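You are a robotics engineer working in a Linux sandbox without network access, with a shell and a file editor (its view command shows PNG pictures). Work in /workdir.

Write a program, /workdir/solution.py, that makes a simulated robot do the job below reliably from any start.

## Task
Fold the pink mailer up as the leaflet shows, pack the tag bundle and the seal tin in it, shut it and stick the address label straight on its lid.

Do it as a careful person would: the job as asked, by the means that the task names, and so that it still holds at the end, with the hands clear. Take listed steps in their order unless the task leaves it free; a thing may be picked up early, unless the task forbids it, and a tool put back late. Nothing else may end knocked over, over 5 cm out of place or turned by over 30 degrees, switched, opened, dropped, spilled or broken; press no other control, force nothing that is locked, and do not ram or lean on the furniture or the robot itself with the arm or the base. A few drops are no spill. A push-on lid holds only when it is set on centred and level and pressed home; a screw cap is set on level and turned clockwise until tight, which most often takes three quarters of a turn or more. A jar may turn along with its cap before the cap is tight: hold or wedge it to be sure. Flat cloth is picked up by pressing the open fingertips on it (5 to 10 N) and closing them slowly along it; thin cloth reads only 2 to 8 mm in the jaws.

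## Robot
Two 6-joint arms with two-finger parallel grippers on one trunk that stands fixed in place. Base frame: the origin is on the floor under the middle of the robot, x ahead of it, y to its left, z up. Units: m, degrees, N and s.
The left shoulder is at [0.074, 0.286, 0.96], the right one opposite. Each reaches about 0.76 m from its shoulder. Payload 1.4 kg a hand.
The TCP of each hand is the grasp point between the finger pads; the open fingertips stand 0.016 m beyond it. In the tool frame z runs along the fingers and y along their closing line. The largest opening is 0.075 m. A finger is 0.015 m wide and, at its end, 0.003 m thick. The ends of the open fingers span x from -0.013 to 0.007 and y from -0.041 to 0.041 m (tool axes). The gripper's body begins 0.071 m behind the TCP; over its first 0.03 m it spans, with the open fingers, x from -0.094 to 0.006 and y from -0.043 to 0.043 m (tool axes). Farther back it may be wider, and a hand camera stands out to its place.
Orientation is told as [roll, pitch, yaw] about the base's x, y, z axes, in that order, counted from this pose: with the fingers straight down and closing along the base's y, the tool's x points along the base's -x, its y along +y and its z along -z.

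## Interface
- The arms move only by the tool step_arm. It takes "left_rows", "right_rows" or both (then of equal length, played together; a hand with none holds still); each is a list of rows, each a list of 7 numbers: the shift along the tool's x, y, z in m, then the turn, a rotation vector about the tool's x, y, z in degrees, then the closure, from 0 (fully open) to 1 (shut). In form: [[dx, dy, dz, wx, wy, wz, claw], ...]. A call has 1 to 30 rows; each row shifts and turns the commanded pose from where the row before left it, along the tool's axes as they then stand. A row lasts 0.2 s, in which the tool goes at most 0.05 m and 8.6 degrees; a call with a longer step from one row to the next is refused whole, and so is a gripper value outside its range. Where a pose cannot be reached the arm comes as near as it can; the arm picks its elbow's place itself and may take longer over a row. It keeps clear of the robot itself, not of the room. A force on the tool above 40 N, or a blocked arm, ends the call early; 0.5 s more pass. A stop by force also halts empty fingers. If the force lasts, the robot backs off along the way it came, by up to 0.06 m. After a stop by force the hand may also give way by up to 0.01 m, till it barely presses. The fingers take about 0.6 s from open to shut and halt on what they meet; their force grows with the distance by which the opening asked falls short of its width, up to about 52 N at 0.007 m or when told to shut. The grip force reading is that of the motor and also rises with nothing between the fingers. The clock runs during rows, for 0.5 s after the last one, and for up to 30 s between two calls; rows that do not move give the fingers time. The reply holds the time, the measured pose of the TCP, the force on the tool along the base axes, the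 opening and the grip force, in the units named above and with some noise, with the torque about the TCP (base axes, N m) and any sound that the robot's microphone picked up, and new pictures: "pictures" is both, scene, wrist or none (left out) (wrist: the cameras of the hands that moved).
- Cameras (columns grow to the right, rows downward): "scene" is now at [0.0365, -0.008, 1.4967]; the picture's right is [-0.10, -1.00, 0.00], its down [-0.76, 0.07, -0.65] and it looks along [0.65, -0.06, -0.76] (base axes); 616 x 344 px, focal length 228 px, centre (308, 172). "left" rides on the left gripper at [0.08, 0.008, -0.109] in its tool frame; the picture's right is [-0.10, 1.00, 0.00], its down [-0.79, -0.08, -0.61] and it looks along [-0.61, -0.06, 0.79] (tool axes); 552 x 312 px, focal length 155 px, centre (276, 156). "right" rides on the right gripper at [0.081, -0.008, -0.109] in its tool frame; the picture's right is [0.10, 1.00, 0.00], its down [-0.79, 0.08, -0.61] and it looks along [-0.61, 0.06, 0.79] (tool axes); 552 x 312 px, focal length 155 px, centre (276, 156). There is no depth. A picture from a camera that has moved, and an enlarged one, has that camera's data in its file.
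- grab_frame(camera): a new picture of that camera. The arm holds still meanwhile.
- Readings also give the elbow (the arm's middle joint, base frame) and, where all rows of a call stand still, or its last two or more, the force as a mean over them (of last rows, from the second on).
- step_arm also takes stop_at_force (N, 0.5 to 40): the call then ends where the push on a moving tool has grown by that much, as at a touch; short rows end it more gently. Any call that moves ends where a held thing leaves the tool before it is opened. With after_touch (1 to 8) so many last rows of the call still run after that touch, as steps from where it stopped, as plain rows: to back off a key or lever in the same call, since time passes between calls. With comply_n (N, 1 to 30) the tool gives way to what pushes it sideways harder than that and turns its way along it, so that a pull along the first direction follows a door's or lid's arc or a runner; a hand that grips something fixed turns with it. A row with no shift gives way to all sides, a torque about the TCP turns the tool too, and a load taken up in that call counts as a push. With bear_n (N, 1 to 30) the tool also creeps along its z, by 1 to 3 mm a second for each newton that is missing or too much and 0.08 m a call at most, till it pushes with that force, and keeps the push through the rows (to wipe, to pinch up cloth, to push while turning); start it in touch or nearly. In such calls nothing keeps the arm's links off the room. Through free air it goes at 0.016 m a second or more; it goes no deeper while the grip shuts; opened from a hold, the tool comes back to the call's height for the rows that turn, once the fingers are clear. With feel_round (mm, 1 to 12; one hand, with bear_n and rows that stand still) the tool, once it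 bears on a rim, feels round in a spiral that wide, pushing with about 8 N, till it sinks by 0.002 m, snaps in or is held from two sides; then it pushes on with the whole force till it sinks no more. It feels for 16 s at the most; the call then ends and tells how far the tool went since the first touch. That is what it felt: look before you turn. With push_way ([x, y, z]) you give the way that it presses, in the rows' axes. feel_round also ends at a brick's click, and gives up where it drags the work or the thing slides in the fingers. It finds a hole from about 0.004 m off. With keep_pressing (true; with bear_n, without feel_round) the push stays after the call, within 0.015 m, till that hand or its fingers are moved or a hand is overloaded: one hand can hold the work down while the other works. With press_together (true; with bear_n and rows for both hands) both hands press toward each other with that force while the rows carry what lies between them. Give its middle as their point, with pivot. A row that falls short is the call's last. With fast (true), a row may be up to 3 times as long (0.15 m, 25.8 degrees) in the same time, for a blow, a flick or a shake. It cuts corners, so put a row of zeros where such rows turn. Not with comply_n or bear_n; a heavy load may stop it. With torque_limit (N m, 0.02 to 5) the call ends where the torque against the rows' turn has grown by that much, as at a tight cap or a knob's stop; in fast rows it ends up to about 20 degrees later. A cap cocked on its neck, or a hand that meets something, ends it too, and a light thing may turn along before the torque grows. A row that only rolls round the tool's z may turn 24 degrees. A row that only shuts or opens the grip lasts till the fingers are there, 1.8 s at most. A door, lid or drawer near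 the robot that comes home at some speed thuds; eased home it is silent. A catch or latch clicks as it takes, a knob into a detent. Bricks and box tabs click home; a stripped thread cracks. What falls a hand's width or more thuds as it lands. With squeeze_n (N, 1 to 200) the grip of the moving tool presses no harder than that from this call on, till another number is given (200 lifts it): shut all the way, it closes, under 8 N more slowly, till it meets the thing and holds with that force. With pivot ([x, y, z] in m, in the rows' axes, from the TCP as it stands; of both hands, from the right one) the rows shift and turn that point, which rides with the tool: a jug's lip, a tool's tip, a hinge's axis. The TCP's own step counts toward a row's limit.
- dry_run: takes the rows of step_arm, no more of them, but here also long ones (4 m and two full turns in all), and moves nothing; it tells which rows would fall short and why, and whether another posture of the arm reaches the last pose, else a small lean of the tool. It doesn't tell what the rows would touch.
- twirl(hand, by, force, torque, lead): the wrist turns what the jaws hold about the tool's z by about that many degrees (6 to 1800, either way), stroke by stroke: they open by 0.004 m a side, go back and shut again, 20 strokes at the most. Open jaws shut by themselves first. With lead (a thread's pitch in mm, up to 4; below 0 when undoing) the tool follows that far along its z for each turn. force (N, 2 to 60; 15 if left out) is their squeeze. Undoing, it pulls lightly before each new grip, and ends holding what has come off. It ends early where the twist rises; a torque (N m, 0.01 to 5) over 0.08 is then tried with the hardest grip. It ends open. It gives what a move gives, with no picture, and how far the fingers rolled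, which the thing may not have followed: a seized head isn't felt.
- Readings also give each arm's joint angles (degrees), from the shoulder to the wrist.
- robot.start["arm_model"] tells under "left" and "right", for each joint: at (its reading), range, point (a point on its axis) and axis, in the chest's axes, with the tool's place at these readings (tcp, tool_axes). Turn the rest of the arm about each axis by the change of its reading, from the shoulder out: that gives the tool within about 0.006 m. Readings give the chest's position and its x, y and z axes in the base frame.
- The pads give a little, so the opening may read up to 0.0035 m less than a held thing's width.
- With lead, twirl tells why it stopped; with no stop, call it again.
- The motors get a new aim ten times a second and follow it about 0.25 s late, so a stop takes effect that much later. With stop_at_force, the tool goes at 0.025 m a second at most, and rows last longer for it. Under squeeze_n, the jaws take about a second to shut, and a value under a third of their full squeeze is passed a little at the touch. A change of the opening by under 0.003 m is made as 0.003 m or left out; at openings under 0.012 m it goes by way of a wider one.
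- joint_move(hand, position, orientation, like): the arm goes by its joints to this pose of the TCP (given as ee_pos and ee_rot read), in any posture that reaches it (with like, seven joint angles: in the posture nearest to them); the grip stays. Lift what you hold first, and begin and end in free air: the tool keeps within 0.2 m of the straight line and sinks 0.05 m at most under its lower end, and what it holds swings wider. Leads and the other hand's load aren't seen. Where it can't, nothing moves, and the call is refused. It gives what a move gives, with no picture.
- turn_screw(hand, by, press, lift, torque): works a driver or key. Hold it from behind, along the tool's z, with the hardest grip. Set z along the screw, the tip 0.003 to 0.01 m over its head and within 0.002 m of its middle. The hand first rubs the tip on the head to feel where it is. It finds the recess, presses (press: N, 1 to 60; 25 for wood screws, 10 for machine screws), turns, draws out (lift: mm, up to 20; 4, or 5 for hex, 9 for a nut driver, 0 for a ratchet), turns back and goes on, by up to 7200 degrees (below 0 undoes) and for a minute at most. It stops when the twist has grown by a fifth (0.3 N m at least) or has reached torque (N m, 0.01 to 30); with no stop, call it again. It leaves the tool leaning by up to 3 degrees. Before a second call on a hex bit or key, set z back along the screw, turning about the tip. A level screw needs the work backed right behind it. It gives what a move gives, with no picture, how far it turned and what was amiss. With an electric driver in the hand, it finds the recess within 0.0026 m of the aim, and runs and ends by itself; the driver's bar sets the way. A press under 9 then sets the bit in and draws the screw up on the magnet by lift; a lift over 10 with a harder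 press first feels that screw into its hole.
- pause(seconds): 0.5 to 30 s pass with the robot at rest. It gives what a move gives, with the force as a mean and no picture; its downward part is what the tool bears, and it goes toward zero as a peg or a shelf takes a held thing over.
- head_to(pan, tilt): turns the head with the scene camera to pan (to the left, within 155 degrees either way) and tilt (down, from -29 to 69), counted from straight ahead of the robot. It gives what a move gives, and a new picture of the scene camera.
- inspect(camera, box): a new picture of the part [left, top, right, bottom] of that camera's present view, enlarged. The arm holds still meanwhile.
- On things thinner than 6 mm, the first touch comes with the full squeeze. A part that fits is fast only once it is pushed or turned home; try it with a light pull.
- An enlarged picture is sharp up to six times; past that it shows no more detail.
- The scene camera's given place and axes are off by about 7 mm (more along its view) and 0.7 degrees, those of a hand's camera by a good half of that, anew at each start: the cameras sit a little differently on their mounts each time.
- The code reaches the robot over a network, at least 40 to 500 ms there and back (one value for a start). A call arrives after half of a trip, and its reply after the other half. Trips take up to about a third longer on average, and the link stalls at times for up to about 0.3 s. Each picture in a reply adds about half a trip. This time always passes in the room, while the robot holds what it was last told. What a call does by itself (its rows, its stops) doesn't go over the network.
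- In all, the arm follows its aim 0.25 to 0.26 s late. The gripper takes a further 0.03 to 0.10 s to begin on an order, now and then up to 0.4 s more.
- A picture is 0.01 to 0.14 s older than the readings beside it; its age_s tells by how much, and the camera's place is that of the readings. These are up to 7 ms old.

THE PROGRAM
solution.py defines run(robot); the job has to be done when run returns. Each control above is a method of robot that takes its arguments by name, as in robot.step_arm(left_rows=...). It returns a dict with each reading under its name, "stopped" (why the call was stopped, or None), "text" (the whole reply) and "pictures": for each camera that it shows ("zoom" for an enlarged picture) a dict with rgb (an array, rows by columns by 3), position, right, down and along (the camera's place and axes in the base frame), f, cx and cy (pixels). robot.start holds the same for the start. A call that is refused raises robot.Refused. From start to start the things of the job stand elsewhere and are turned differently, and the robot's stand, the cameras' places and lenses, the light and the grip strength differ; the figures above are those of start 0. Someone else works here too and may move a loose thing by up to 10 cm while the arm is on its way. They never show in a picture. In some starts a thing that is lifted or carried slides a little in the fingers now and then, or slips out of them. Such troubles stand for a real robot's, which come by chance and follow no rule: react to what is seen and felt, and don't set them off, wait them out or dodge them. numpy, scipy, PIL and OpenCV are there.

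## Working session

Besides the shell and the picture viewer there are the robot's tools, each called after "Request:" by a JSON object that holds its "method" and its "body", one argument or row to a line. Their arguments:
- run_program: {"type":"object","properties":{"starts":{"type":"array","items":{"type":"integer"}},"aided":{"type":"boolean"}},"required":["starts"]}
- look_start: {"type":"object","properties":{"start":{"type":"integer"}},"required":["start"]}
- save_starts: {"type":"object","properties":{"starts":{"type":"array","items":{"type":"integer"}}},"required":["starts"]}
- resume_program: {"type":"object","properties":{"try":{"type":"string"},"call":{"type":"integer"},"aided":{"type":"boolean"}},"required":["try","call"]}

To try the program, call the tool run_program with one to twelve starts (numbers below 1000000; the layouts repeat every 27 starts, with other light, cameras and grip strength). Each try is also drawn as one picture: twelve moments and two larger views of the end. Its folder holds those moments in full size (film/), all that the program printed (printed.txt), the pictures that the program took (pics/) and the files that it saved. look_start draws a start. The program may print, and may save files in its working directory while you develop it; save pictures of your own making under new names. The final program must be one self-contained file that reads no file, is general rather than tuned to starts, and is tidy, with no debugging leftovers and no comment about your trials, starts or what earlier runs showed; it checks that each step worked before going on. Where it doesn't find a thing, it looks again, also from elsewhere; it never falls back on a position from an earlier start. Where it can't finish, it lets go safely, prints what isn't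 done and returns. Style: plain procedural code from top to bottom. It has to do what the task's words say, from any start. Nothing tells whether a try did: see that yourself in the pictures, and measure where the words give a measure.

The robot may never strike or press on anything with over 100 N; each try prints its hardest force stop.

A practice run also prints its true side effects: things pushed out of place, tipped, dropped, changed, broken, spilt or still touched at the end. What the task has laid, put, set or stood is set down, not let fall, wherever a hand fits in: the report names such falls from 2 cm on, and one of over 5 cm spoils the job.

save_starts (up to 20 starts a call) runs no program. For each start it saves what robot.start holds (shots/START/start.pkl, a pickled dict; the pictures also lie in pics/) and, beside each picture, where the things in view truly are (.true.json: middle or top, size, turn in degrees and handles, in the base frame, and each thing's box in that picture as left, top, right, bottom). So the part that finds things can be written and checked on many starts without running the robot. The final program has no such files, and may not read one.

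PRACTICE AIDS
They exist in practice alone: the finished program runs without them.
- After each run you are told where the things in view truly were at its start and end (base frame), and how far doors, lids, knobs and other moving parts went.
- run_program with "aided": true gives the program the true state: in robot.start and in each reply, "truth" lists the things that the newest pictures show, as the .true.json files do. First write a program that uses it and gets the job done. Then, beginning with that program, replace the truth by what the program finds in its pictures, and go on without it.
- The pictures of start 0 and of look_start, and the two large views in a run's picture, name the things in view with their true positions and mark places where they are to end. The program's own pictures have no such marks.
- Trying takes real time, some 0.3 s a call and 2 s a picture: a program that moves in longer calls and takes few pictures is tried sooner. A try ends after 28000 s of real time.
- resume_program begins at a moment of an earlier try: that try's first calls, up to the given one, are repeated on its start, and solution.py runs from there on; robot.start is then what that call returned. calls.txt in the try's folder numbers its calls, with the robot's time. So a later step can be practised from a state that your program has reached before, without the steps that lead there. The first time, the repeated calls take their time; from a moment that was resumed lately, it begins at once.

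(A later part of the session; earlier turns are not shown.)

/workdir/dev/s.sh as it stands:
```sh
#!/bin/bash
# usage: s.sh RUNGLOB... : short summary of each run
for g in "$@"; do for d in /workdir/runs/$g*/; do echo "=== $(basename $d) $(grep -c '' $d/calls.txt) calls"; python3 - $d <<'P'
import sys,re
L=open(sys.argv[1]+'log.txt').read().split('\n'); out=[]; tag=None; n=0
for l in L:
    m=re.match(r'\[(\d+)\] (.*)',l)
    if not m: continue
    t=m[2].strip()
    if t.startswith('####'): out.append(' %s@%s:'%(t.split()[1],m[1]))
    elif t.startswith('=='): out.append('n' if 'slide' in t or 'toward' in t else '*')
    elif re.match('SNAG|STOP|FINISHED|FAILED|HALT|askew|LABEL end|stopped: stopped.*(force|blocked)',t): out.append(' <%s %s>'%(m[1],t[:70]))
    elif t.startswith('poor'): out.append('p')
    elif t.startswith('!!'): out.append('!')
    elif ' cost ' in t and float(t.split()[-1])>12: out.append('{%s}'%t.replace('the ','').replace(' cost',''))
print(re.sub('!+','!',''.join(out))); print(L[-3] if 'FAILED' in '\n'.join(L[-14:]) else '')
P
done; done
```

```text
truly, parts that move: pink mailer right front ear turns from 90 (shut) to 0 (open) degrees: -0 at the start, -0 to 136.7 on the way, 79.4 at the end; pink mailer front wall turns from 90 (shut) to 0 (open) degrees: 0 at the start, -7.4 to 91.4 on the way, 54.3 at the end; pink mailer right outer wall turns from 90 (shut) to 0 (open) degrees: -0 at the start, -0 to 1.2 on the way, 0.5 at the end; pink mailer right wall top turns from 90 (shut) to 0 (open) degrees: 0 at the start, -0.1 to 0.4 on the way, 0 at the end; pink mailer left front ear turns from 90 (shut) to 0 (open) degrees: -0 at the start, -0 to 137.3 on the way, 82.9 at the end; pink mailer right inner wall turns from 90 (shut) to 0 (open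) degrees: 0 at the start, 0 to 0.3 on the way, 0.1 at the end; pink mailer left outer wall turns from 90 (shut) to 0 (open) degrees: -0 at the start, -0 to 90.5 on the way, 50.6 at the end; pink mailer right back ear turns from 90 (shut) to 0 (open) degrees: 0 at the start, -3.9 to 137.5 on the way, 80 at the end
While trying to slide the blank to the desk's edge, the arms were stopped: stopped in row 2 (left hand): the force on the tool passed its limit at 40 N (the readings are from after the stop); the commanded pose is now the measured one.

start 4: the program ran to its end; ended at 289 s after 137 calls; force stops 0; side effects: none; picture: runs/088_start4/film.png
truly, at the start (base frame, m): pink mailer middle [0.462, 0.206, 0.751], turned -123.0 degrees; tag bundle middle [0.636, -0.149, 0.768], turned 81.0 degrees; pink mailer inside top [0.465, 0.203, 0.752], turned -123.0 degrees; seal tin middle [0.712, -0.161, 0.767], turned 81.0 degrees; address label middle [0.546, -0.135, 0.834], turned 81.0 degrees; pink mailer right front ear middle [0.333, 0.16, 0.751], turned to -0.0 degrees (shut 90.0, open 0.0); pink mailer right wall top middle [0.382, 0.083, 0.751], turned to -0.0 degrees (shut 90.0, open 0.0); pink mailer right outer wall middle [0.399, 0.109, 0.751], turned to -0.0 degrees (shut 90.0, open 0.0); pink mailer right inner wall middle [0.365, 0.057, 0.751], turned to -0.0 degrees (shut 90.0, open 0.0); pink mailer front wall middle [0.391, 0.252, 0.751], turned to 0.0 degrees (shut 90.0, open 0.0); pink mailer right back ear middle [0.473, 0.07, 0.751], turned to 0.0 degrees (shut 90.0, open 0.0); pink mailer back wall middle [0.533, 0.159, 0.751], turned to -0.0 degrees (shut 90.0, open 0.0); pink mailer left front ear middle [0.451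, 0.342, 0.751], turned to -0.0 degrees (shut 90.0, open 0.0); pink mailer left outer wall middle [0.524, 0.302, 0.751], turned to -0.0 degrees (shut 90.0, open 0.0); pink mailer right lid wing middle [0.551, 0.03, 0.751], turned to 0.0 degrees (shut 90.0, open 0.0); pink mailer lid middle [0.603, 0.114, 0.751], turned to 0.0 degrees (shut 90.0, open 0.0)
truly, at the end (base frame, m): pink mailer middle [0.407, 0.209, 0.751], turned -80.0 degrees; tag bundle middle [0.636, -0.149, 0.768], turned 81.0 degrees; pink mailer inside top [0.411, 0.209, 0.752], turned -80.0 degrees; seal tin middle [0.712, -0.161, 0.767], turned 81.0 degrees; address label middle [0.546, -0.135, 0.834], turned 81.0 degrees; pink mailer left inner wall middle [0.378, 0.383, 0.751], turned to 0.0 degrees (shut 90.0, open 0.0); pink mailer left wall top middle [0.383, 0.353, 0.751], turned to -0.0 degrees (shut 90.0, open 0.0); pink mailer left front ear middle [0.307, 0.301, 0.752], turned to -0.0 degrees (shut 90.0, open 0.0); pink mailer left outer wall middle [0.388, 0.322, 0.751], turned to 0.0 degrees (shut 90.0, open 0.0); pink mailer left back ear middle [0.469, 0.329, 0.763], turned to 0.0 degrees (shut 90.0, open 0.0); pink mailer left lid wing middle [0.545, 0.332, 0.807], turned to 16.4 degrees (shut 90.0, open 0.0); pink mailer front wall middle [0.324, 0.194, 0.752], turned to 1.3 degrees (shut 90.0, open 0.0); pink mailer back wall middle [0.488, 0.222, 0.764], turned to 26.0 degrees (shut 90.0, open 0.0); pink mailer lid middle [0.562, 0.235, 0.801], turned to 0.4 degrees (shut 90.0, open 0.0)
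truly, parts that move: pink mailer right front ear turns from 90 (shut) to 0 (open) degrees: -0 at the start, -0 to 2.5 on the way, 1.3 at the end; pink mailer right wall top turns from 90 (shut) to 0 (open) degrees: -0 at the start, -0 to 0.1 on the way, 0.1 at the end; pink mailer right outer wall turns from 90 (shut) to 0 (open) degrees: -0 at the start, -0 to 0.7 on the way, 0.6 at the end; pink mailer right inner wall turns from 90 (shut) to 0 (open) degrees: -0 at the start, -0 to 0.1 on the way, 0.1 at the end; pink mailer front wall turns from 90 (shut) to 0 (open) degrees: 0 at the start, -7.5 to 1.3 on the way, 1.3 at the end; pink mailer right back ear turns from 90 (shut) to 0 (open) degrees: 0 at the start, 0 to 0 on the way, 0 at the end; pink mailer back wall turns from 90 (shut) to 0 (open) degrees: -0 at the start, -1.4 to 57.8 on the way, 26 at the end; pink mailer left front ear turns from 90 (shut) to 0 (open) degrees: -0 at the start, -0 to -0 on the way, -0 at the end
While trying to raise the back wall, found no room to bend the back wall over.
While trying to raise the back wall, found no room to bend the back wall over.
While trying to raise the back wall, found no room to bend the back wall over.
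While trying to raise the back wall, found no room to bend the back wall over.

start 5: the program ran to its end; ended at 706 s after 329 calls; force stops 0; side effects: none; picture: runs/088_start5/film.png
truly, at the start (base frame, m): pink mailer middle [0.468, 0.205, 0.751], turned -88.0 degrees; tag bundle middle [0.563, -0.299, 0.768], turned 19.0 degrees; pink mailer inside top [0.472, 0.206, 0.752], turned -88.0 degrees; seal tin middle [0.589, -0.372, 0.767], turned 19.0 degrees; address label middle [0.533, -0.214, 0.834], turned 19.0 degrees; pink mailer right front ear middle [0.389, 0.094, 0.751], turned to -0.0 degrees (shut 90.0, open 0.0); pink mailer front wall middle [0.383, 0.202, 0.751], turned to -0.0 degrees (shut 90.0, open 0.0); pink mailer right outer wall middle [0.473, 0.091, 0.751], turned to -0.0 degrees (shut 90.0, open 0.0); pink mailer right wall top middle [0.474, 0.059, 0.751], turned to 0.0 degrees (shut 90.0, open 0.0); pink mailer right inner wall middle [0.475, 0.028, 0.751], turned to 0.0 degrees (shut 90.0, open 0.0); pink mailer left front ear middle [0.38, 0.31, 0.751], turned to -0.0 degrees (shut 90.0, open 0.0); pink mailer right back ear middle [0.556, 0.101, 0.751], turned to 0.0 degrees (shut 90.0, open 0.0); pink mailer left outer wall middle [0.463, 0.32, 0.751], turned to -0.0 degrees (shut 90.0, open 0.0); pink mailer back wall middle [0.553, 0.209, 0.751], turned to -0.0 degrees (shut 90.0, open 0.0); pink mailer left wall top middle [0.462, 0.352, 0.751], turned to 0.0 degrees (shut 90.0, open 0.0); label feeder middle [0.52, -0.176, 0.796], turned 19.0 degrees
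truly, at the end (base frame, m): pink mailer middle [0.378, 0.139, 0.751], turned -75.0 degrees; tag bundle middle [0.563, -0.299, 0.768], turned 19.0 degrees; pink mailer inside top [0.382, 0.141, 0.752], turned -75.0 degrees; seal tin middle [0.589, -0.372, 0.767], turned 19.0 degrees; address label middle [0.533, -0.214, 0.834], turned 19.0 degrees; pink mailer left inner wall middle [0.331, 0.31, 0.752], turned to 0.1 degrees (shut 90.0, open 0.0); pink mailer left wall top middle [0.339, 0.281, 0.751], turned to 0.9 degrees (shut 90.0, open 0.0); pink mailer left lid wing middle [0.467, 0.266, 0.847], turned to 12.0 degrees (shut 90.0, open 0.0); pink mailer left front ear middle [0.277, 0.224, 0.771], turned to -0.4 degrees (shut 90.0, open 0.0); pink mailer left outer wall middle [0.348, 0.25, 0.751], turned to 0.0 degrees (shut 90.0, open 0.0); pink mailer left back ear middle [0.419, 0.263, 0.774], turned to 1.3 degrees (shut 90.0, open 0.0); pink mailer tuck flap middle [0.541, 0.184, 0.909], turned to 0.2 degrees (shut 90.0, open 0.0); pink mailer lid middle [0.496, 0.172, 0.843], turned to -0.2 degrees (shut 90.0, open 0.0); swap goods board middle [0.548, -0.257, 0.754], turned 19.0 degrees; label feeder middle [0.52, -0.176, 0.796], turned 19.0 degrees; pink mailer front wall middle [0.305, 0.119, 0.772], turned to 46.7 degrees (shut 90.0, open 0.0)
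truly, parts that move: pink mailer right front ear turns from 90 (shut) to 0 (open) degrees: -0 at the start, -0 to 2.7 on the way, 1 at the end; pink mailer front wall turns from 90 (shut) to 0 (open) degrees: -0 at the start, -8.6 to 85.6 on the way, 46.7 at the end; pink mailer right outer wall turns from 90 (shut) to 0 (open) degrees: -0 at the start, -0.4 to 0.8 on the way, 0 at the end; pink mailer right wall top turns from 90 (shut) to 0 (open) degrees: 0 at the start, -0.3 to 0.3 on the way, -0.1 at the end; pink mailer right inner wall turns from 90 (shut) to 0 (open) degrees: 0 at the start, -0.1 to 0.3 on the way, 0 at the end; pink mailer left front ear turns from 90 (shut) to 0 (open) degrees: -0 at the start, -0.4 to -0 on the way, -0.4 at the end; pink mailer right back ear turns from 90 (shut) to 0 (open) degrees: 0 at the start, 0 to 0.7 on the way, 0.7 at the end; pink mailer left outer wall turns from 90 (shut) to 0 (open) degrees: -0 at the start, -0.3 to 2 on the way, 0 at the end

start 6: the program ran to its end; ended at 393 s after 221 calls; force stops 0; side effects: none; picture: runs/088_start6/film.png
truly, at the start (base frame, m): pink mailer middle [0.457, 0.295, 0.751], turned -67.0 degrees; tag bundle middle [0.627, -0.156, 0.768], turned 38.0 degrees; pink mailer inside top [0.46, 0.296, 0.752], turned -67.0 degrees; seal tin middle [0.675, -0.216, 0.767], turned 38.0 degrees; address label middle [0.572, -0.084, 0.834], turned 38.0 degrees; pink mailer front wall middle [0.379, 0.261, 0.751], turned to -0.0 degrees (shut 90.0, open 0.0); pink mailer right front ear middle [0.422, 0.162, 0.751], turned to -0.0 degrees (shut 90.0, open 0.0); pink mailer left front ear middle [0.338, 0.361, 0.751], turned to -0.0 degrees (shut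 90.0, open 0.0); pink mailer right outer wall middle [0.502, 0.189, 0.751], turned to -0.0 degrees (shut 90.0, open 0.0); pink mailer right wall top middle [0.514, 0.16, 0.751], turned to 0.0 degrees (shut 90.0, open 0.0); pink mailer right inner wall middle [0.526, 0.132, 0.751], turned to 0.0 degrees (shut 90.0, open 0.0); pink mailer left outer wall middle [0.412, 0.4, 0.751], turned to -0.0 degrees (shut 90.0, open 0.0); pink mailer back wall middle [0.535, 0.328, 0.751], turned to -0.0 degrees (shut 90.0, open 0.0); pink mailer left wall top middle [0.399, 0.429, 0.751], turned to 0.0 degrees (shut 90.0, open 0.0); pink mailer right back ear middle [0.576, 0.228, 0.751], turned to 0.0 degrees (shut 90.0, open 0.0); pink mailer left inner wall middle [0.387, 0.457, 0.751], turned to 0.0 degrees (shut 90.0, open 0.0)
truly, at the end (base frame, m): pink mailer middle [0.397, 0.24, 0.751], turned -79.0 degrees; tag bundle middle [0.627, -0.156, 0.768], turned 38.0 degrees; pink mailer inside top [0.401, 0.241, 0.752], turned -79.0 degrees; seal tin middle [0.675, -0.216, 0.767], turned 38.0 degrees; address label middle [0.572, -0.084, 0.834], turned 38.0 degrees; pink mailer left inner wall middle [0.364, 0.414, 0.751], turned to 0.0 degrees (shut 90.0, open 0.0); pink mailer left wall top middle [0.37, 0.384, 0.751], turned to 0.0 degrees (shut 90.0, open 0.0); pink mailer left front ear middle [0.295, 0.33, 0.752], turned to -0.0 degrees (shut 90.0, open 0.0); pink mailer left outer wall middle [0.376, 0.353, 0.751], turned to 0.1 degrees (shut 90.0, open 0.0); pink mailer left back ear middle [0.457, 0.362, 0.76], turned to 0.0 degrees (shut 90.0, open 0.0); pink mailer front wall middle [0.314, 0.224, 0.752], turned to 1.2 degrees (shut 90.0, open 0.0); pink mailer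 left lid wing middle [0.538, 0.367, 0.795], turned to 16.8 degrees (shut 90.0, open 0.0); pink mailer back wall middle [0.479, 0.256, 0.761], turned to 19.2 degrees (shut 90.0, open 0.0); pink mailer lid middle [0.557, 0.271, 0.788], turned to 0.4 degrees (shut 90.0, open 0.0)
truly, parts that move: pink mailer front wall turns from 90 (shut) to 0 (open) degrees: -0 at the start, -8.8 to 1.2 on the way, 1.2 at the end; pink mailer right front ear turns from 90 (shut) to 0 (open) degrees: -0 at the start, -0 to 2.5 on the way, 1.3 at the end; pink mailer left front ear turns from 90 (shut) to 0 (open) degrees: -0 at the start, -0 to -0 on the way, -0 at the end; pink mailer right outer wall turns from 90 (shut) to 0 (open) degrees: -0 at the start, -0 to 0.9 on the way, 0.7 at the end; pink mailer right wall top turns from 90 (shut) to 0 (open) degrees: 0 at the start, -0.1 to 0.2 on the way, 0.2 at the end; pink mailer right inner wall turns from 90 (shut) to 0 (open) degrees: 0 at the start, 0 to 0.1 on the way, 0.1 at the end; pink mailer left outer wall turns from 90 (shut) to 0 (open) degrees: -0 at the start, -0 to 0.3 on the way, 0.1 at the end; pink mailer back wall turns from 90 (shut) to 0 (open) degrees: -0 at the start, -1.8 to 45.1 on the way, 19.2 at the end
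While trying to raise the back wall, found no room to bend the back wall over.
While trying to raise the back wall, found no room to bend the back wall over.
While trying to raise the back wall, found no room to bend the back wall over.
While trying to raise the back wall, found no room to bend the back wall over.

start 7: the program ran to its end; ended at 520 s after 266 calls; force stops 0; side effects: none; picture: runs/088_start7/film.png
truly, at the start (base frame, m): pink mailer middle [0.415, 0.256, 0.751], turned -106.0 degrees; tag bundle middle [0.506, -0.145, 0.768], turned -171.0 degrees; pink mailer inside top [0.419, 0.255, 0.752], turned -106.0 degrees; seal tin middle [0.495, -0.069, 0.767], turned -171.0 degrees; address label middle [0.52, -0.235, 0.834], turned -171.0 degrees; pink mailer right front ear middle [0.305, 0.176, 0.751], turned to -0.0 degrees (shut 90.0, open 0.0); pink mailer right outer wall middle [0.383, 0.145, 0.751], turned to -0.0 degrees (shut 90.0, open 0.0); pink mailer front wall middle [0.334, 0.28, 0.751], turned to -0.0 degrees (shut 90.0, open 0.0); pink mailer right wall top middle [0.374, 0.115, 0.751], turned to 0.0 degrees (shut 90.0, open 0.0); pink mailer right inner wall middle [0.365, 0.086, 0.751], turned to 0.0 degrees (shut 90.0, open 0.0); pink mailer right back ear middle [0.465, 0.129, 0.751], turned to 0.0 degrees (shut 90.0, open 0.0); pink mailer back wall middle [0.497, 0.232, 0.751], turned to -0.0 degrees (shut 90.0, open 0.0); pink mailer left front ear middle [0.366, 0.383, 0.751], turned to -0.0 degrees (shut 90.0, open 0.0); pink mailer left outer wall middle [0.448, 0.366, 0.751], turned to -0.0 degrees (shut 90.0, open 0.0); pink mailer left wall top middle [0.457, 0.396, 0.751], turned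 to 0.0 degrees (shut 90.0, open 0.0); pink mailer right lid wing middle [0.551, 0.112, 0.751], turned to 0.0 degrees (shut 90.0, open 0.0)
truly, at the end (base frame, m): pink mailer middle [0.321, 0.181, 0.751], turned -70.0 degrees; tag bundle middle [0.506, -0.145, 0.768], turned -171.0 degrees; pink mailer inside top [0.325, 0.182, 0.752], turned -70.0 degrees; seal tin middle [0.495, -0.069, 0.767], turned -171.0 degrees; address label middle [0.52, -0.235, 0.834], turned -171.0 degrees; pink mailer left inner wall middle [0.262, 0.348, 0.752], turned to 1.0 degrees (shut 90.0, open 0.0); pink mailer left lid wing middle [0.433, 0.325, 0.812], turned to 16.4 degrees (shut 90.0, open 0.0); pink mailer left wall top middle [0.272, 0.319, 0.751], turned to 0.9 degrees (shut 90.0, open 0.0); pink mailer left back ear middle [0.36, 0.31, 0.765], turned to 1.2 degrees (shut 90.0, open 0.0); pink mailer left outer wall middle [0.282, 0.289, 0.751], turned to -0.3 degrees (shut 90.0, open 0.0); pink mailer left front ear middle [0.206, 0.255, 0.751], turned to -0.2 degrees (shut 90.0, open 0.0); pink mailer lid middle [0.467, 0.233, 0.805], turned to -1.7 degrees (shut 90.0, open 0.0); pink mailer tuck flap middle [0.534, 0.257, 0.843], turned to 0.0 degrees (shut 90.0, open 0.0); pink mailer back wall middle [0.398, 0.208, 0.765], turned to 29.6 degrees (shut 90.0, open 0.0); label feeder middle [0.526, -0.275, 0.796], turned -171.0 degrees; pink mailer front wall middle [0.241, 0.153, 0.751], turned to 0.7 degrees (shut 90.0, open 0.0)
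truly, parts that move: pink mailer right front ear turns from 90 (shut) to 0 (open) degrees: -0 at the start, -0 to 1.7 on the way, 1.3 at the end; pink mailer right outer wall turns from 90 (shut) to 0 (open) degrees: -0 at the start, -0.3 to 2.1 on the way, 0.1 at the end; pink mailer front wall turns from 90 (shut) to 0 (open) degrees: -0 at the start, -7.4 to 1.7 on the way, 0.7 at the end; pink mailer right wall top turns from 90 (shut) to 0 (open) degrees: 0 at the start, -0.2 to 4.9 on the way, -0.2 at the end; pink mailer right inner wall turns from 90 (shut) to 0 (open) degrees: 0 at the start, 0 to 4.9 on the way, 0.2 at the end; pink mailer right back ear turns from 90 (shut) to 0 (open) degrees: 0 at the start, -0.1 to 1.6 on the way, 1.3 at the end; pink mailer back wall turns from 90 (shut) to 0 (open) degrees: -0 at the start, -1.5 to 66.9 on the way, 29.6 at the end; pink mailer left front ear turns from 90 (shut) to 0 (open) degrees: -0 at the start, -0.2 to -0 on the way, -0.2 at the end

start 8: the program ran to its end; ended at 606 s after 274 calls; force stops 0; side effects: none; picture: runs/088_start8/film.png
truly, at the start (base frame, m): pink mailer middle [0.343, 0.175, 0.751], turned -96.0 degrees; tag bundle middle [0.485, -0.161, 0.768], turned -178.0 degrees; pink mailer inside top [0.347, 0.175, 0.752], turned -96.0 degrees; seal tin middle [0.483, -0.084, 0.767], turned -178.0 degrees; address label middle [0.488, -0.251, 0.834], turned -178.0 degrees; pink mailer front wall middle [0.259, 0.184, 0.751], turned to -0.0 degrees (shut 90.0, open 0.0); pink mailer right front ear middle [0.249, 0.076, 0.751], turned to -0.0 degrees (shut 90.0, open 0.0); pink mailer right outer wall middle [0.331, 0.061, 0.751], turned to 0.0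 degrees (shut 90.0, open 0.0); pink mailer right wall top middle [0.328, 0.03, 0.751], turned to 0.0 degrees (shut 90.0, open 0.0); pink mailer back wall middle [0.427, 0.167, 0.751], turned to -0.0 degrees (shut 90.0, open 0.0); pink mailer right back ear middle [0.415, 0.059, 0.751], turned to 0.0 degrees (shut 90.0, open 0.0); pink mailer right inner wall middle [0.325, -0.001, 0.751], turned to 0.0 degrees (shut 90.0, open 0.0); pink mailer left front ear middle [0.271, 0.291, 0.751], turned to -0.0 degrees (shut 90.0, open 0.0); pink mailer left outer wall middle [0.355, 0.29, 0.751], turned to -0.0 degrees (shut 90.0, open 0.0); pink mailer left wall top middle [0.358, 0.321, 0.751], turned to 0.0 degrees (shut 90.0, open 0.0); pink mailer left back ear middle [0.437, 0.274, 0.751], turned to 0.0 degrees (shut 90.0, open 0.0)
truly, at the end (base frame, m): pink mailer middle [0.349, 0.193, 0.751], turned -71.0 degrees; tag bundle middle [0.486, -0.161, 0.768], turned -178.0 degrees; pink mailer inside top [0.352, 0.194, 0.752], turned -71.0 degrees; seal tin middle [0.488, -0.084, 0.767], turned -178.0 degrees; address label middle [0.489, -0.251, 0.834], turned -178.0 degrees; pink mailer left lid wing middle [0.433, 0.324, 0.845], turned to 17.9 degrees (shut 90.0, open 0.0); pink mailer left inner wall middle [0.292, 0.361, 0.751], turned to 0.0 degrees (shut 90.0, open 0.0); pink mailer left wall top middle [0.302, 0.331, 0.751], turned to -0.0 degrees (shut 90.0, open 0.0); pink mailer left back ear middle [0.383, 0.318, 0.773], turned to 1.3 degrees (shut 90.0, open 0.0); pink mailer left outer wall middle [0.312, 0.302, 0.751], turned to 0.0 degrees (shut 90.0, open 0.0); pink mailer left front ear middle [0.244, 0.272, 0.772], turned to 0.7 degrees (shut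 90.0, open 0.0); pink mailer tuck flap middle [0.515, 0.249, 0.903], turned to 0.1 degrees (shut 90.0, open 0.0); pink mailer lid middle [0.468, 0.233, 0.84], turned to -0.3 degrees (shut 90.0, open 0.0); label feeder middle [0.49, -0.292, 0.796], turned -178.0 degrees; pink mailer back wall middle [0.419, 0.216, 0.774], turned to 52.0 degrees (shut 90.0, open 0.0); pink mailer front wall middle [0.278, 0.169, 0.773], turned to 48.7 degrees (shut 90.0, open 0.0)
truly, parts that move: pink mailer front wall turns from 90 (shut) to 0 (open) degrees: -0 at the start, -9.1 to 88.9 on the way, 48.7 at the end; pink mailer right front ear turns from 90 (shut) to 0 (open) degrees: -0 at the start, -0 to 4 on the way, 1.1 at the end; pink mailer right outer wall turns from 90 (shut) to 0 (open) degrees: 0 at the start, -0.1 to 6.3 on the way, 0 at the end; pink mailer right wall top turns from 90 (shut) to 0 (open) degrees: 0 at the start, -0.2 to 5.6 on the way, -0 at the end; pink mailer back wall turns from 90 (shut) to 0 (open) degrees: -0 at the start, -0.8 to 103 on the way, 52 at the end; pink mailer right back ear turns from 90 (shut) to 0 (open) degrees: 0 at the start, -1.6 to 0.5 on the way, 0.4 at the end; pink mailer right inner wall turns from 90 (shut) to 0 (open) degrees: 0 at the start, 0 to 5.5 on the way, 0 at the end; pink mailer left front ear turns from 90 (shut) to 0 (open) degrees: -0 at the start, -0 to 0.8 on the way, 0.7 at the end

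start 9: the program ran to its end; ended at 1495 s after 647 calls; force stops 0; side effects: none; picture: runs/088_start9/film.png
truly, at the start (base frame, m): pink mailer middle [0.466, 0.095, 0.751], turned -59.0 degrees; tag bundle middle [0.529, -0.296, 0.768], turned 29.0 degrees; pink mailer inside top [0.469, 0.097, 0.752], turned -59.0 degrees; seal tin middle [0.567, -0.363, 0.767], turned 29.0 degrees; address label middle [0.485, -0.217, 0.834], turned 29.0 degrees; pink mailer left front ear middle [0.339, 0.146, 0.751], turned to -0.0 degrees (shut 90.0, open 0.0); pink mailer front wall middle [0.393, 0.052, 0.751], turned to 0.0 degrees (shut 90.0, open 0.0); pink mailer left outer wall middle [0.407, 0.194, 0.751], turned to -0.0 degrees (shut 90.0, open 0.0); pink mailer left wall top middle [0.391, 0.221, 0.751], turned to 0.0 degrees (shut 90.0, open 0.0); pink mailer left inner wall middle [0.376, 0.248, 0.751], turned to 0.0 degrees (shut 90.0, open 0.0); pink mailer right front ear middle [0.449, -0.04, 0.751], turned to -0.0 degrees (shut 90.0, open 0.0); pink mailer right outer wall middle [0.524, -0.004, 0.751], turned to -0.0 degrees (shut 90.0, open 0.0); pink mailer left back ear middle [0.483, 0.23, 0.751], turned to 0.0 degrees (shut 90.0, open 0.0); pink mailer back wall middle [0.539, 0.138, 0.751], turned to -0.0 degrees (shut 90.0, open 0.0); label feeder middle [0.465, -0.181, 0.796], turned 29.0 degrees; pink mailer right inner wall middle [0.556, -0.057, 0.751], turned to 0.0 degrees (shut 90.0, open 0.0)
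truly, at the end (base frame, m): pink mailer middle [0.393, 0.134, 0.751], turned 179.0 degrees; pink mailer inside top [0.392, 0.13, 0.752], turned 179.0 degrees; address label middle [0.376, 0.135, 0.808], turned -4.0 degrees; pink mailer front wall middle [0.394, 0.19, 0.78], turned to 89.3 degrees (shut 90.0, open 0.0); pink mailer right front ear middle [0.31, 0.168, 0.779], turned to 89.5 degrees (shut 90.0, open 0.0); pink mailer tuck flap middle [0.394, 0.188, 0.779], turned to 88.6 degrees (shut 90.0, open 0.0); pink mailer right wall top middle [0.309, 0.136, 0.809], turned to 87.7 degrees (shut 90.0, open 0.0); swap goods board middle [0.507, -0.256, 0.754], turned 29.0 degrees; label feeder middle [0.465, -0.181, 0.796], turned 29.0 degrees; pink mailer right lid wing middle [0.315, 0.137, 0.785], turned to 88.8 degrees (shut 90.0, open 0.0); pink mailer right outer wall middle [0.307, 0.136, 0.78], turned to 89.6 degrees (shut 90.0, open 0.0); pink mailer right inner wall middle [0.311, 0.136, 0.781], turned to 92.2 degrees (shut 90.0, open 0.0); pink mailer lid middle [0.393, 0.134, 0.807], turned to 91.0 degrees (shut 90.0, open 0.0); pink mailer left front ear middle [0.477, 0.163, 0.779], turned to 89.5 degrees (shut 90.0, open 0.0); pink mailer right back ear middle [0.308, 0.105, 0.778], turned to 89.5 degrees (shut 90.0, open 0.0); desk top right drawer middle [0.512, -0.462, 0.636], slid to 0.0 (shut 0.0, open 0.33)
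truly, parts that move: pink mailer left front ear turns from 90 (shut) to 0 (open) degrees: -0 at the start, -0 to 137.7 on the way, 89.5 at the end; pink mailer front wall turns from 90 (shut) to 0 (open) degrees: 0 at the start, -6.4 to 91.5 on the way, 89.3 at the end; pink mailer left outer wall turns from 90 (shut) to 0 (open) degrees: -0 at the start, -0.1 to 90.5 on the way, 89.6 at the end; pink mailer left wall top turns from 90 (shut) to 0 (open) degrees: 0 at the start, -0.1 to 102 on the way, 88.1 at the end; pink mailer left inner wall turns from 90 (shut) to 0 (open) degrees: 0 at the start, 0 to 97.2 on the way, 91.7 at the end; pink mailer right front ear turns from 90 (shut) to 0 (open) degrees: -0 at the start, -0 to 130.3 on the way, 89.5 at the end; pink mailer right outer wall turns from 90 (shut) to 0 (open) degrees: -0 at the start, -0 to 90.5 on the way, 89.6 at the end; pink mailer left back ear turns from 90 (shut) to 0 (open) degrees: 0 at the start, -10.3 to 140.2 on the way, 89.5 at the end

start 10: the program ran to its end; ended at 252 s after 138 calls; force stops 0; side effects: none; picture: runs/088_start10/film.png
truly, at the start (base frame, m): pink mailer middle [0.363, 0.185, 0.751], turned -104.0 degrees; tag bundle middle [0.446, -0.17, 0.768], turned -106.0 degrees; pink mailer inside top [0.367, 0.184, 0.752], turned -104.0 degrees; seal tin middle [0.372, -0.149, 0.767], turned -106.0 degrees; address label middle [0.533, -0.194, 0.834], turned -106.0 degrees; pink mailer right inner wall middle [0.319, 0.014, 0.751], turned to 0.0 degrees (shut 90.0, open 0.0); pink mailer right wall top middle [0.327, 0.043, 0.751], turned to 0.0 degrees (shut 90.0, open 0.0); pink mailer right front ear middle [0.256, 0.101, 0.751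], turned to -0.0 degrees (shut 90.0, open 0.0); pink mailer right outer wall middle [0.335, 0.074, 0.751], turned to -0.0 degrees (shut 90.0, open 0.0); swap goods board middle [0.49, -0.182, 0.754], turned -106.0 degrees; pink mailer front wall middle [0.281, 0.206, 0.751], turned to 0.0 degrees (shut 90.0, open 0.0); pink mailer right back ear middle [0.417, 0.06, 0.751], turned to 0.0 degrees (shut 90.0, open 0.0); pink mailer right lid wing middle [0.504, 0.047, 0.751], turned to 0.0 degrees (shut 90.0, open 0.0); label feeder middle [0.572, -0.205, 0.796], turned -106.0 degrees; pink mailer back wall middle [0.445, 0.164, 0.751], turned to -0.0 degrees (shut 90.0, open 0.0); pink mailer left front ear middle [0.309, 0.311, 0.751], turned to -0.0 degrees (shut 90.0, open 0.0)
truly, at the end (base frame, m): pink mailer middle [0.378, 0.172, 0.751], turned -80.0 degrees; tag bundle middle [0.446, -0.17, 0.768], turned -106.0 degrees; pink mailer inside top [0.382, 0.173, 0.752], turned -80.0 degrees; seal tin middle [0.372, -0.149, 0.767], turned -106.0 degrees; address label middle [0.533, -0.194, 0.834], turned -106.0 degrees; pink mailer left inner wall middle [0.346, 0.347, 0.751], turned to -0.0 degrees (shut 90.0, open 0.0); pink mailer left wall top middle [0.352, 0.316, 0.751], turned to 0.0 degrees (shut 90.0, open 0.0); pink mailer left outer wall middle [0.357, 0.286, 0.751], turned to 0.0 degrees (shut 90.0, open 0.0); pink mailer left front ear middle [0.276, 0.264, 0.752], turned to 0.0 degrees (shut 90.0, open 0.0); pink mailer left back ear middle [0.439, 0.293, 0.76], turned to -0.0 degrees (shut 90.0, open 0.0); pink mailer left lid wing middle [0.519, 0.298, 0.796], turned to 17.0 degrees (shut 90.0, open 0.0); pink mailer front wall middle [0.294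, 0.157, 0.752], turned to 1.3 degrees (shut 90.0, open 0.0); mailer leaflet middle [0.658, 0.521, 0.883], turned -81.0 degrees; desk top right drawer middle [0.462, -0.462, 0.636], slid to 0.0 (shut 0.0, open 0.33); pink mailer back wall middle [0.46, 0.187, 0.761], turned to 19.9 degrees (shut 90.0, open 0.0); pink mailer lid middle [0.537, 0.201, 0.79], turned to 0.5 degrees (shut 90.0, open 0.0)
truly, parts that move: pink mailer right inner wall turns from 90 (shut) to 0 (open) degrees: 0 at the start, 0 to 0.6 on the way, 0.6 at the end; pink mailer right wall top turns from 90 (shut) to 0 (open) degrees: 0 at the start, 0 to 0.7 on the way, 0.7 at the end; pink mailer right front ear turns from 90 (shut) to 0 (open) degrees: -0 at the start, -0 to 1.7 on the way, 1.3 at the end; pink mailer right outer wall turns from 90 (shut) to 0 (open) degrees: -0 at the start, -0.1 to 0.7 on the way, 0.7 at the end; pink mailer front wall turns from 90 (shut) to 0 (open) degrees: 0 at the start, -6.1 to 2 on the way, 1.3 at the end; pink mailer right back ear turns from 90 (shut) to 0 (open) degrees: 0 at the start, 0 to 0 on the way, -0 at the end; pink mailer right lid wing turns from 90 (shut) to 0 (open) degrees: 0 at the start, 0 to 0 on the way, 0 at the end; pink mailer back wall turns from 90 (shut) to 0 (open) degrees: -0 at the start, -0.8 to 46.3 on the way, 19.9 at the end
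While trying to raise the back wall, found no room to bend the back wall over.
While trying to raise the back wall, found no room to bend the back wall over.
While trying to raise the back wall, found no room to bend the back wall over.
While trying to raise the back wall, found no room to bend the back wall over.
```

```bash
cd /workdir; dev/s.sh 088
```

```text
=== 088_start1 289 calls
 ready@0:nnn back@182:*nn half@241:*{bend back wall over 12.1}! <248 stopped: stopped in row 2 (left hand): the force on the tool passed it> <248 STOP []> <248 SNAG the arms were stopped: stopped in row 2 (left hand): the force on>*{bend back wall over 17.5}! <267 STOP ["right hand out of reach, approached as far as the arm can: row > <267 SNAG the arms were stopped: out of reach>! <274 STOP ["right hand out of reach, approached as far as the arm can: row >! <275 STOP ["right hand out of reach, approached as far as the arm can: row >! <276 STOP ["right hand out of reach, approached as far as the arm can: row > front@277:* <284 SNAG the mailer did not stay tipped>p*{tip mailer 56.1} <286 SNAG found no room to tip the mailer>*{tip mailer 57.1} <287 SNAG found no room to tip the mailer>*{tip mailer 56.7} <288 SNAG found no room to tip the mailer> <289 FAILED        ^^^^^^^^^^^^^^^^^^^^^^^^^^^^^^^^^^^^^>
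RuntimeError: could not raise the front wall
=== 088_start10 138 calls
 ready@0: back@76:*nn half@134:*{bend back wall over 35.7} <134 SNAG found no room to bend the back wall over>*{bend back wall over 34.9} <135 SNAG found no room to bend the back wall over>*{bend back wall over 32.4} <136 SNAG found no room to bend the back wall over>*{bend back wall over 30.6} <137 SNAG found no room to bend the back wall over> <138 FAILED         ^^^^^^^^^^^^^^^^^^^^^^^^^^^^^^^^^^^^^>
RuntimeError: could not raise the back wall
=== 088_start2 506 calls
 ready@0: back@75:*nn half@134:*! front@150:* over@168:***** bright@239:* bleft@257:* fright@277:* fleft@296:* sleft@315:*{hold mailer 16.2}*{hold mailer 16.3}*{hold mailer 16.4}*{hold mailer 18.0} <506 FAILED         ^^^^^^^^^^^^^^^^^^^^^^^^^^^^^^^^^^^^^>
RuntimeError: could not close the left side
=== 088_start3 470 calls
 ready@0: back@75:*n <80 stopped: stopped in row 2 (left hand): the force on the tool passed it> <80 STOP []> <80 SNAG the arms were stopped: stopped in row 2 (left hand): the force on>nn half@144:*! front@160:* over@178:* bright@193:* bleft@211:* fright@230:** fleft@258:* sleft@277:*{hold mailer 18.8}*{hold mailer 18.2}*{hold mailer 18.3}*{hold mailer 19.0}p <470 FAILED         ^^^^^^^^^^^^^^^^^^^^^^^^^^^^^^^^^^^^^>
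RuntimeError: could not close the left side
=== 088_start4 137 calls
 ready@0: back@76:*nnp half@133:*{bend back wall over 34.2} <133 SNAG found no room to bend the back wall over>*{bend back wall over 28.4} <134 SNAG found no room to bend the back wall over>*{bend back wall over 27.7} <135 SNAG found no room to bend the back wall over>*{bend back wall over 27.9} <136 SNAG found no room to bend the back wall over> <137 FAILED         ^^^^^^^^^^^^^^^^^^^^^^^^^^^^^^^^^^^^^>
RuntimeError: could not raise the back wall
=== 088_start5 329 calls
 ready@0:n back@158:*n half@202:*{bend back wall over 13.7} front@218:* over@235:******* <329 FAILED      ^^^^^^^^^^^^^^^^^^^^^^^^^^^^^^^^^^^^^>
RuntimeError: could not stand the back wall up
=== 088_start6 221 calls
 ready@0:nnn back@181:* half@217:*{bend back wall over 43.5} <217 SNAG found no room to bend the back wall over>*{bend back wall over 42.9} <218 SNAG found no room to bend the back wall over>*{bend back wall over 43.0} <219 SNAG found no room to bend the back wall over>*{bend back wall over 43.1} <220 SNAG found no room to bend the back wall over> <221 FAILED         ^^^^^^^^^^^^^^^^^^^^^^^^^^^^^^^^^^^^^>
RuntimeError: could not raise the back wall
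=== 088_start7 266 calls
 ready@0:n back@158:*n half@204:*{bend back wall over 18.8}!*{bend back wall over 16.2}*{bend back wall over 14.2}*{bend back wall over 21.1}! <266 FAILED         ^^^^^^^^^^^^^^^^^^^^^^^^^^^^^^^^^^^^^>
RuntimeError: could not raise the back wall
=== 088_start8 274 calls
 ready@0: back@76:*nn half@134:*{bend back wall over 22.8}!* front@166:* over@183:******* <274 FAILED      ^^^^^^^^^^^^^^^^^^^^^^^^^^^^^^^^^^^^^>
RuntimeError: could not stand the back wall up
=== 088_start9 647 calls
 ready@0: back@75:*nnnnn half@167:*! front@182:* over@199:* bright@216:* bleft@234:* fright@254:* fleft@272:* sleft@291:*{hold mailer 16.6} sright@342:*{hold mailer 12.4} tag@387:* sea@438:* wleft@470:* wright@488:* turn@506:* lid@517:*p curl@539:*pp label@587:*pp press@631:p <646 askew 1.6726310209920427> <647 LABEL end [17. -1. 57.] yaw -3.0 tilt 2 [0.806, 0.81]> <647 FINISHED real=2093>
```

```bash
cd /workdir; f(){ echo "--- $1"; cat runs/088_start$1/log.txt | cut -c1-150 | grep -v '^  \+[~^F]\|sight\|held thing' | awk -F'[][]' -v a=$2 -v b=$3 '$2>=a && $2<=b'; }; f 10 100 135; f 4 100 134; f 1 222 262; f 3 75 84; f 7 185 235
```

```text
--- 10
[100]   look (258 127 -88 t0) 0.88 T(262 127 751 -88 t0) 
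[100] pinch the wing cost 7.5
[100] tilt the blank cost 10.1
[107] tilted [3.618 1.402 0.209 0.301]
[107]     seesaw T(262 127 754 -88 t2)  front -4
[107]     seesaw right lag [ 1  1 -3] push 1.5
[109] tilted [-1.492  1.005 -0.06  16.116]
[109]     seesaw T(258 126 774 -88 t18)  front -4
[109]     seesaw right lag [ 1  2 -1] push 1.5
[111] tilted [-2.187 -0.433 -0.616 18.754]
[111]     seesaw T(257 126 775 -88 t19)  front -4
[111]     seesaw right lag [ 1  3 -3] push 1.5
[111] pinch the wing cost 7.5
[115] grip left left wing [-0.098  0.182  0.   ] opening 0.001
[116]     peek T(259 126 769 -89 t13)  front -6 lid 5 LG 32
[121]   look (373 172 -80 t-2) 0.87 T(378 172 754 -80 t2)  back 7/20 lid 9/0 LG 32
[121] hold the blank cost 0.0
[124]     hold right lag [ 0  0 -1] push 15.0
[126]     peek T(378 172 751 -80 t0)  back 46 lid 8 LG 34
[134]   look (372 173 -79 t0) 0.85 T(378 172 751 -80 t0)  back 20/27 lid 0/-9 LG 17/27
[134] #### half  t=224 real=327
[134] == raise the back wall
[134] hold the mailer cost 1.7
[134] bend the back wall over cost 35.7
[134] SNAG found no room to bend the back wall over
[135]   look (372 173 -79 t0) 0.89 T(378 172 751 -80 t0)  back 20/28 lid 0/-10 LG 17/0
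[135] == raise the back wall
[135] hold the mailer cost 1.3
[135] bend the back wall over cost 34.9
[135] SNAG found no room to bend the back wall over
--- 4
[100]   look (411 213 -90 t0) 0.73 T(410 215 751 -90 t0) 
[100] pinch the wing cost 4.7
[100] tilt the blank cost 0.0
[107] tilted [3.624 0.964 0.54  9.139]
[107]     seesaw T(408 215 764 -90 t11)  front -5
[107]     seesaw right lag [ 1  2 -1] push 1.5
[109] tilted [-2.487  1.344  0.964 27.019]
[109]     seesaw T(400 216 784 -90 t29)  front -4
[109]     seesaw right lag [1 1 2] push 1.5
[109] pinch the wing cost 3.5
[113] grip left left wing [-0.098  0.182  0.   ] opening 0.0011
[114]     peek T(401 216 780 -90 t25)  front -8 LG 34
[119] poor look 0.63 T(405 208 756 -81 t4)  back 5/16 lid 8/0 LFE -0/9 LG 33
[119]   look (410 205 -80 t-5) 0.63 T(405 208 756 -81 t4)  back 5/16 lid 8/0 LFE -0/9 LG 33
[119] hold the blank cost 0.1
[122]     hold right lag [ 0 -1 -4] push 15.0
[125]     peek T(406 209 752 -80 t1)  back 58 lid 6 LG 33
[133]   look (410 206 -80 t0) 0.69 T(407 209 751 -80 t0)  back 26 LG 16/28
[133] #### half  t=268 real=377
[133] == raise the back wall
[133] hold the mailer cost 2.5
[133] bend the back wall over cost 34.2
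[133] SNAG found no room to bend the back wall over
[134]   look (410 206 -80 t0) 0.76 T(407 209 751 -80 t0)  back 26/30 LG 16/0
[134] == raise the back wall
[134] hold the mailer cost 2.5
[134] bend the back wall over cost 28.4
[134] SNAG found no room to bend the back wall over
--- 1
[222]     peek T(347 161 774 -89 t21)  front -7 LG 33
[227]   look (370 164 -81 t-2) 0.79 T(365 166 756 -81 t4)  back 6/16 lid 8/0 LBE 0/11 LG 33/29
[227] hold the blank cost 0.0
[230]     hold right lag [ 0 -1  1] push 15.0
[233]     peek T(365 166 752 -79 t1)  back 67 lid 5 LG 32
[241]   look (369 164 -80 t0) 0.79 T(366 165 751 -80 t0)  back 30 LG 16/27
[241] #### half  t=390 real=503
[241] == raise the back wall
[241] hold the mailer cost 2.5
[241] bend the back wall over cost 12.1
[241] !! reach right [0.331 0.094 0.788] 54.53676769084931 -0.00676165879659691
[246]     hold right lag [-6  5  4] push 15.0
[247] !! reach left [0.531 0.263 0.766] 12.395807007081288 -0.0033169640283563506
[248]   stopped: stopped in row 2 (left hand): the force on the tool passed its limit at 40 N (the readings
[248] STOP []
[248] SNAG the arms were stopped: stopped in row 2 (left hand): the force on the tool passed its limit at 40 N (the readings are from after the stop);
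[254]   look (370 168 -80 t0) 0.86 T(366 169 751 -80 t0)  back 28 LG 16/0
[254] == raise the back wall
[254] hold the mailer cost 2.5
[254] bend the back wall over cost 17.5
[254] !! reach right [0.332 0.098 0.788] 54.436856971632594 -0.006312905870904224
[259]     hold right lag [0 7 4] push 15.0
--- 3
[75]   look (452 178 -90 t0) 0.99 T(440 185 751 -89 t0) 
[75] #### back  t=135 real=156
[75] == lift the lid
[75] == slide the blank to the desk's edge
[75] push the mailer cost 2.5
[75] nudge left now 16.1 (-6+277j) to (352+174j) -88.0
[80]   stopped: stopped in row 2 (left hand): the force on the tool passed its limit at 40 N (the readings
[80] STOP []
[80] SNAG the arms were stopped: stopped in row 2 (left hand): the force on the tool passed its limit at 40 N (the readings are from after the stop); 
--- 7
[188]   look (368 194 -81 t-2) 0.73 T(369 187 756 -83 t4)  back 6/20 lid 8/0 LG 33
[188] hold the blank cost 0.0
[193]     hold right lag [ 0 -1 -2] push 15.0
[196]     peek T(368 189 752 -81 t1)  back 67 lid 5 LG 33
[204]   look (367 196 -81 t0) 0.82 T(369 188 751 -82 t0)  back 30 LG 16/27
[204] #### half  t=335 real=431
[204] == raise the back wall
[204] hold the mailer cost 1.9
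[204] bend the back wall over cost 18.8
[209]     hold right lag [-2 -1  5] push 15.0
[212] !! reach left [0.531 0.295 0.756] 22.026682644273365 0.0016586493243992972
[214]     bend left lag [-1  7  0] push 1.5
[215]     peek T(356 188 751 -79 t0)  back 28 LG 16
[220]   look (354 196 -77 t0) 0.88 T(356 188 751 -79 t0)  back 22/31 lid -2/-12 LG 11/0
[220] == raise the back wall
[220] hold the mailer cost 1.2
[220] bend the back wall over cost 16.2
[223]     hold right lag [-2  1  4] push 15.0
[228]     bend left lag [0 5 4] push 3.6
[229]     peek T(333 185 768 -72 t7)  back 62 LG 15
[234]   look (335 192 -73 t0) 0.88 T(336 185 751 -74 t0)  back 29 LG 16/0
[234] == raise the back wall
[234] hold the mailer cost 2.1
[234] bend the back wall over cost 14.2
```

```bash
cd /workdir && f(){ echo "--- $1"; cat runs/088_start$1/log.txt | cut -c1-150 | grep -v '^  \+[~^F]\|sight\|held thing' | awk -F'[][]' -v a=$2 -v b=$3 '$2>=a && $2<=b'; }; f 5 232 285; f 8 180 225; f 2 166 240 | grep -v cost; f 2 312 365;  f 3 275 327
```

```text
--- 5
[235]   look (427 135 -78 t0) 0.79 T(426 142 751 -77 t0)  front 47 back 49 tuck ?/7 LG 12
[235] #### over  t=442 real=568
[235] == stand the back wall up
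[235] hold the mailer cost 8.2
[235] bend the back wall over cost 2.4
[240]     hold right lag [-2  5  6] push 15.0
[245]     bend left lag [ 4  9 19] push 3.6
[246]     peek T(388 127 751 -65 t0)  back 70 LBE 4 LG 12
[251]   look (388 121 -66 t0) 0.83 T(388 127 751 -65 t0)  front ?/46 back 54/60 LG 12/16
[251] == stand the back wall up
[251] == move the mailer into place
[251] move the mailer cost 0.0
[255] grip left front [-0.025 -0.088  0.   ] opening 0.0012
[261]   look (421 145 -87 t0) 0.83 T(420 153 751 -86 t0)  front 47 back 52/57 tuck ?/7 LG 12
[261] hold the mailer cost 5.6
[261] bend the back wall over cost 3.2
[266]     hold right lag [-2  5  6] push 15.0
[271]     bend left lag [ 4  8 16] push 3.6
[272]     peek T(382 141 751 -74 t0)  back 75 LBE 8 LG 12
[277]   look (384 135 -74 t0) 0.74 T(382 141 751 -74 t0)  front 47 back 57/66 lid -0/-13 LG 12/0
[277] == stand the back wall up
[277] == move the mailer into place
[277] move the mailer cost 0.0
[281] grip left front [-0.025 -0.088  0.   ] opening 0.0012
--- 8
[183]   look (392 202 -79 t0) 0.89 T(392 195 751 -80 t0)  front 49 back 46/51 LG 18/29
[183] #### over  t=357 real=527
[183] == stand the back wall up
[183] hold the mailer cost 3.1
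[183] bend the back wall over cost 2.9
[188]     hold right lag [-4  1  4] push 15.0
[193]     bend left lag [ 4  7 11] push 3.6
[194]     peek T(348 188 751 -66 t0)  back 67 LG 18
[199]   look (346 192 -64 t0) 0.77 T(348 188 751 -66 t0)  front 49 back 52 LG 18/12
[199] == stand the back wall up
[199] == move the mailer into place
[199] move the mailer cost 0.2
[203] grip left front [ 0.025 -0.088  0.   ] opening 0.0014
[209]   look (404 204 -86 t0) 0.90 T(405 197 751 -88 t0)  front 49 back 50/54 LG 18/28
[209] hold the mailer cost 3.1
[209] bend the back wall over cost 5.3
[213]     hold right lag [-2  0  1] push 15.0
[218]     bend left lag [ 4  9 15] push 3.6
[219]     peek T(366 160 751 -67 t0)  back 50 LG 18
[224]   look (366 166 -65 t0) 0.66 T(367 160 751 -67 t0)  front 49 back 50/56 lid -1/-8 LG 18/0
[224] == stand the back wall up
[224] == move the mailer into place
[224] move the mailer cost 0.0
--- 2
[168]   look (405 132 -79 t0) 0.90 T(413 130 751 -80 t0)  front 48 back 50 LG 11/27
[168] #### over  t=350 real=475
[168] == stand the back wall up
[173]     hold right lag [0 4 6] push 15.0
[178]     bend left lag [ 5  5 15] push 3.6
[179]     peek T(380 115 751 -67 t0)  back 74 LG 11
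[185]   look (371 115 -66 t0) 0.66 T(380 115 751 -67 t0)  front ?/47 back 54 LG 11/0
[185] == stand the back wall up
[185] == move the mailer into place
[189] grip left front [-0.025 -0.088  0.   ] opening 0.0013
[195]   look (404 141 -87 t0) 0.90 T(412 139 751 -87 t0)  front 48 back 52/59 lid ?/-8 LG 11/0
[201]     hold right lag [-3  1  5] push 15.0
[206]     bend left lag [ 3  8 17] push 3.6
[207]     peek T(375 129 751 -75 t0)  back 77 LBE 5 LG 11
[212]   look (368 130 -74 t0) 0.75 T(375 129 751 -75 t0)  front ?/44 back 54/62 LG 11/0
[212] == stand the back wall up
[212] == move the mailer into place
[216] grip left front [-0.025 -0.088  0.   ] opening 0.001
[222]   look (401 140 -87 t0) 0.93 T(410 139 751 -87 t0)  front 48 back 52/57 LG 11/0
[228]     hold right lag [-3  2  5] push 15.0
[233]     bend left lag [2 4 0] push 3.6
[234]     peek T(399 136 751 -83 t0)  back 140 RBE -3 LBE -3 LG 11
[239]   look (390 138 -83 t0) 0.89 T(398 136 751 -83 t0)  front 48 back 76/81 LG 11
[239] #### bright  t=558 real=729
[239] == fold the right back ear
--- 2
[315]   look (408 146 -82 t0) 0.85 T(417 144 751 -82 t0)  front 48 back 71 RFE ?/75 RBE ?/79 LFE 81 LBE 82 LG 11/16
[315] #### sleft  t=769 real=1026
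[315] == close the left side
[315] close the left side cost 0.0
[315] hold the mailer cost 16.2
[319] grip right front [ 0.03  -0.088  0.   ] opening 0.0017
[321]     peek T(399 149 774 -90 t24)  front 65 back 71 RFE 74 RBE 81 LFE 81 LBE 82
[331]   look (387 140 -91 t0) 0.90 T(397 138 751 -92 t0)  front 90 back 70 RFE 74 RBE 81 LFE 86 LBE 82 LW 38 LG ?/10
[331] push the back wall upright cost 1.2
[336]     peek T(397 139 751 -91 t0)  front 90 back 92 lid 9 RFE 74 RBE 81 LFE 86 LBE 88 LG 11
[346]     peek T(397 139 751 -91 t0)  front 90 back 79 RFE 74 RBE 81 LFE 90 LBE 94 LW 90 LR 57 LL 66 LG 11
[348]     peek T(397 139 751 -91 t0)  front 90 back 79 RFE 74 RBE 81 LFE 90 LBE 93 LW 90 LR 60 LL 69 LG 11
[351]     peek T(398 140 751 -91 t0)  front 89 back 80 RFE 74 RBE 81 LFE 90 LBE 90 LW 90 LR 51 LL 107 LG 11
[361] heard 
[362]     peek T(398 141 751 -91 t0)  front 89 back 82 RFE 74 RBE 81 LFE 90 LBE 90 LW 90 LR 55 LL 124 LG 11
--- 3
[277]   look (426 142 -87 t0) 0.88 T(415 148 751 -86 t0)  front 49 back 74 RFE ?/83 RBE ?/79 LFE 81 LBE 82 LG 12/17
[277] #### sleft  t=712 real=934
[277] == close the left side
[277] close the left side cost 0.0
[277] hold the mailer cost 18.8
[282] grip right front [ 0.03  -0.088  0.   ] opening 0.0014
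[284]     peek T(381 157 775 -89 t24)  front 65 back 71 RFE 80 RBE 80 LFE 80 LBE 82
[294]   look (391 140 -92 t0) 0.90 T(379 147 751 -91 t0)  front 90 back 71 RFE 80/83 RBE 80 LFE 86 LBE 82 LW 38 LG ?/14
[294] push the back wall upright cost 1.1
[299]     peek T(379 147 752 -91 t1)  front 90 back 92 lid 7 RFE 80 RBE 80 LFE 87 LBE 88 LG 12
[309]     peek T(379 148 751 -91 t0)  front 90 back 80 RFE 80 RBE 80 LFE 90 LBE 94 LW 90 LR 62 LL 58 LG 12
[311]     peek T(379 148 751 -91 t0)  front 90 back 80 RFE 80 RBE 80 LFE 89 LBE 89 LW 88 LR 66 LL 67 LG 12
[314]     peek T(379 148 751 -91 t0)  front 90 back 81 RFE 80 RBE 80 LFE 90 LBE 92 LW 90 LR 58 LL 101 LG 12
[325] heard 
[326]     peek T(381 150 751 -91 t0)  front 89 back 83 RFE 80 RBE 80 LFE 90 LBE 90 LW 90 LR 60 LL 120 LG 12
```

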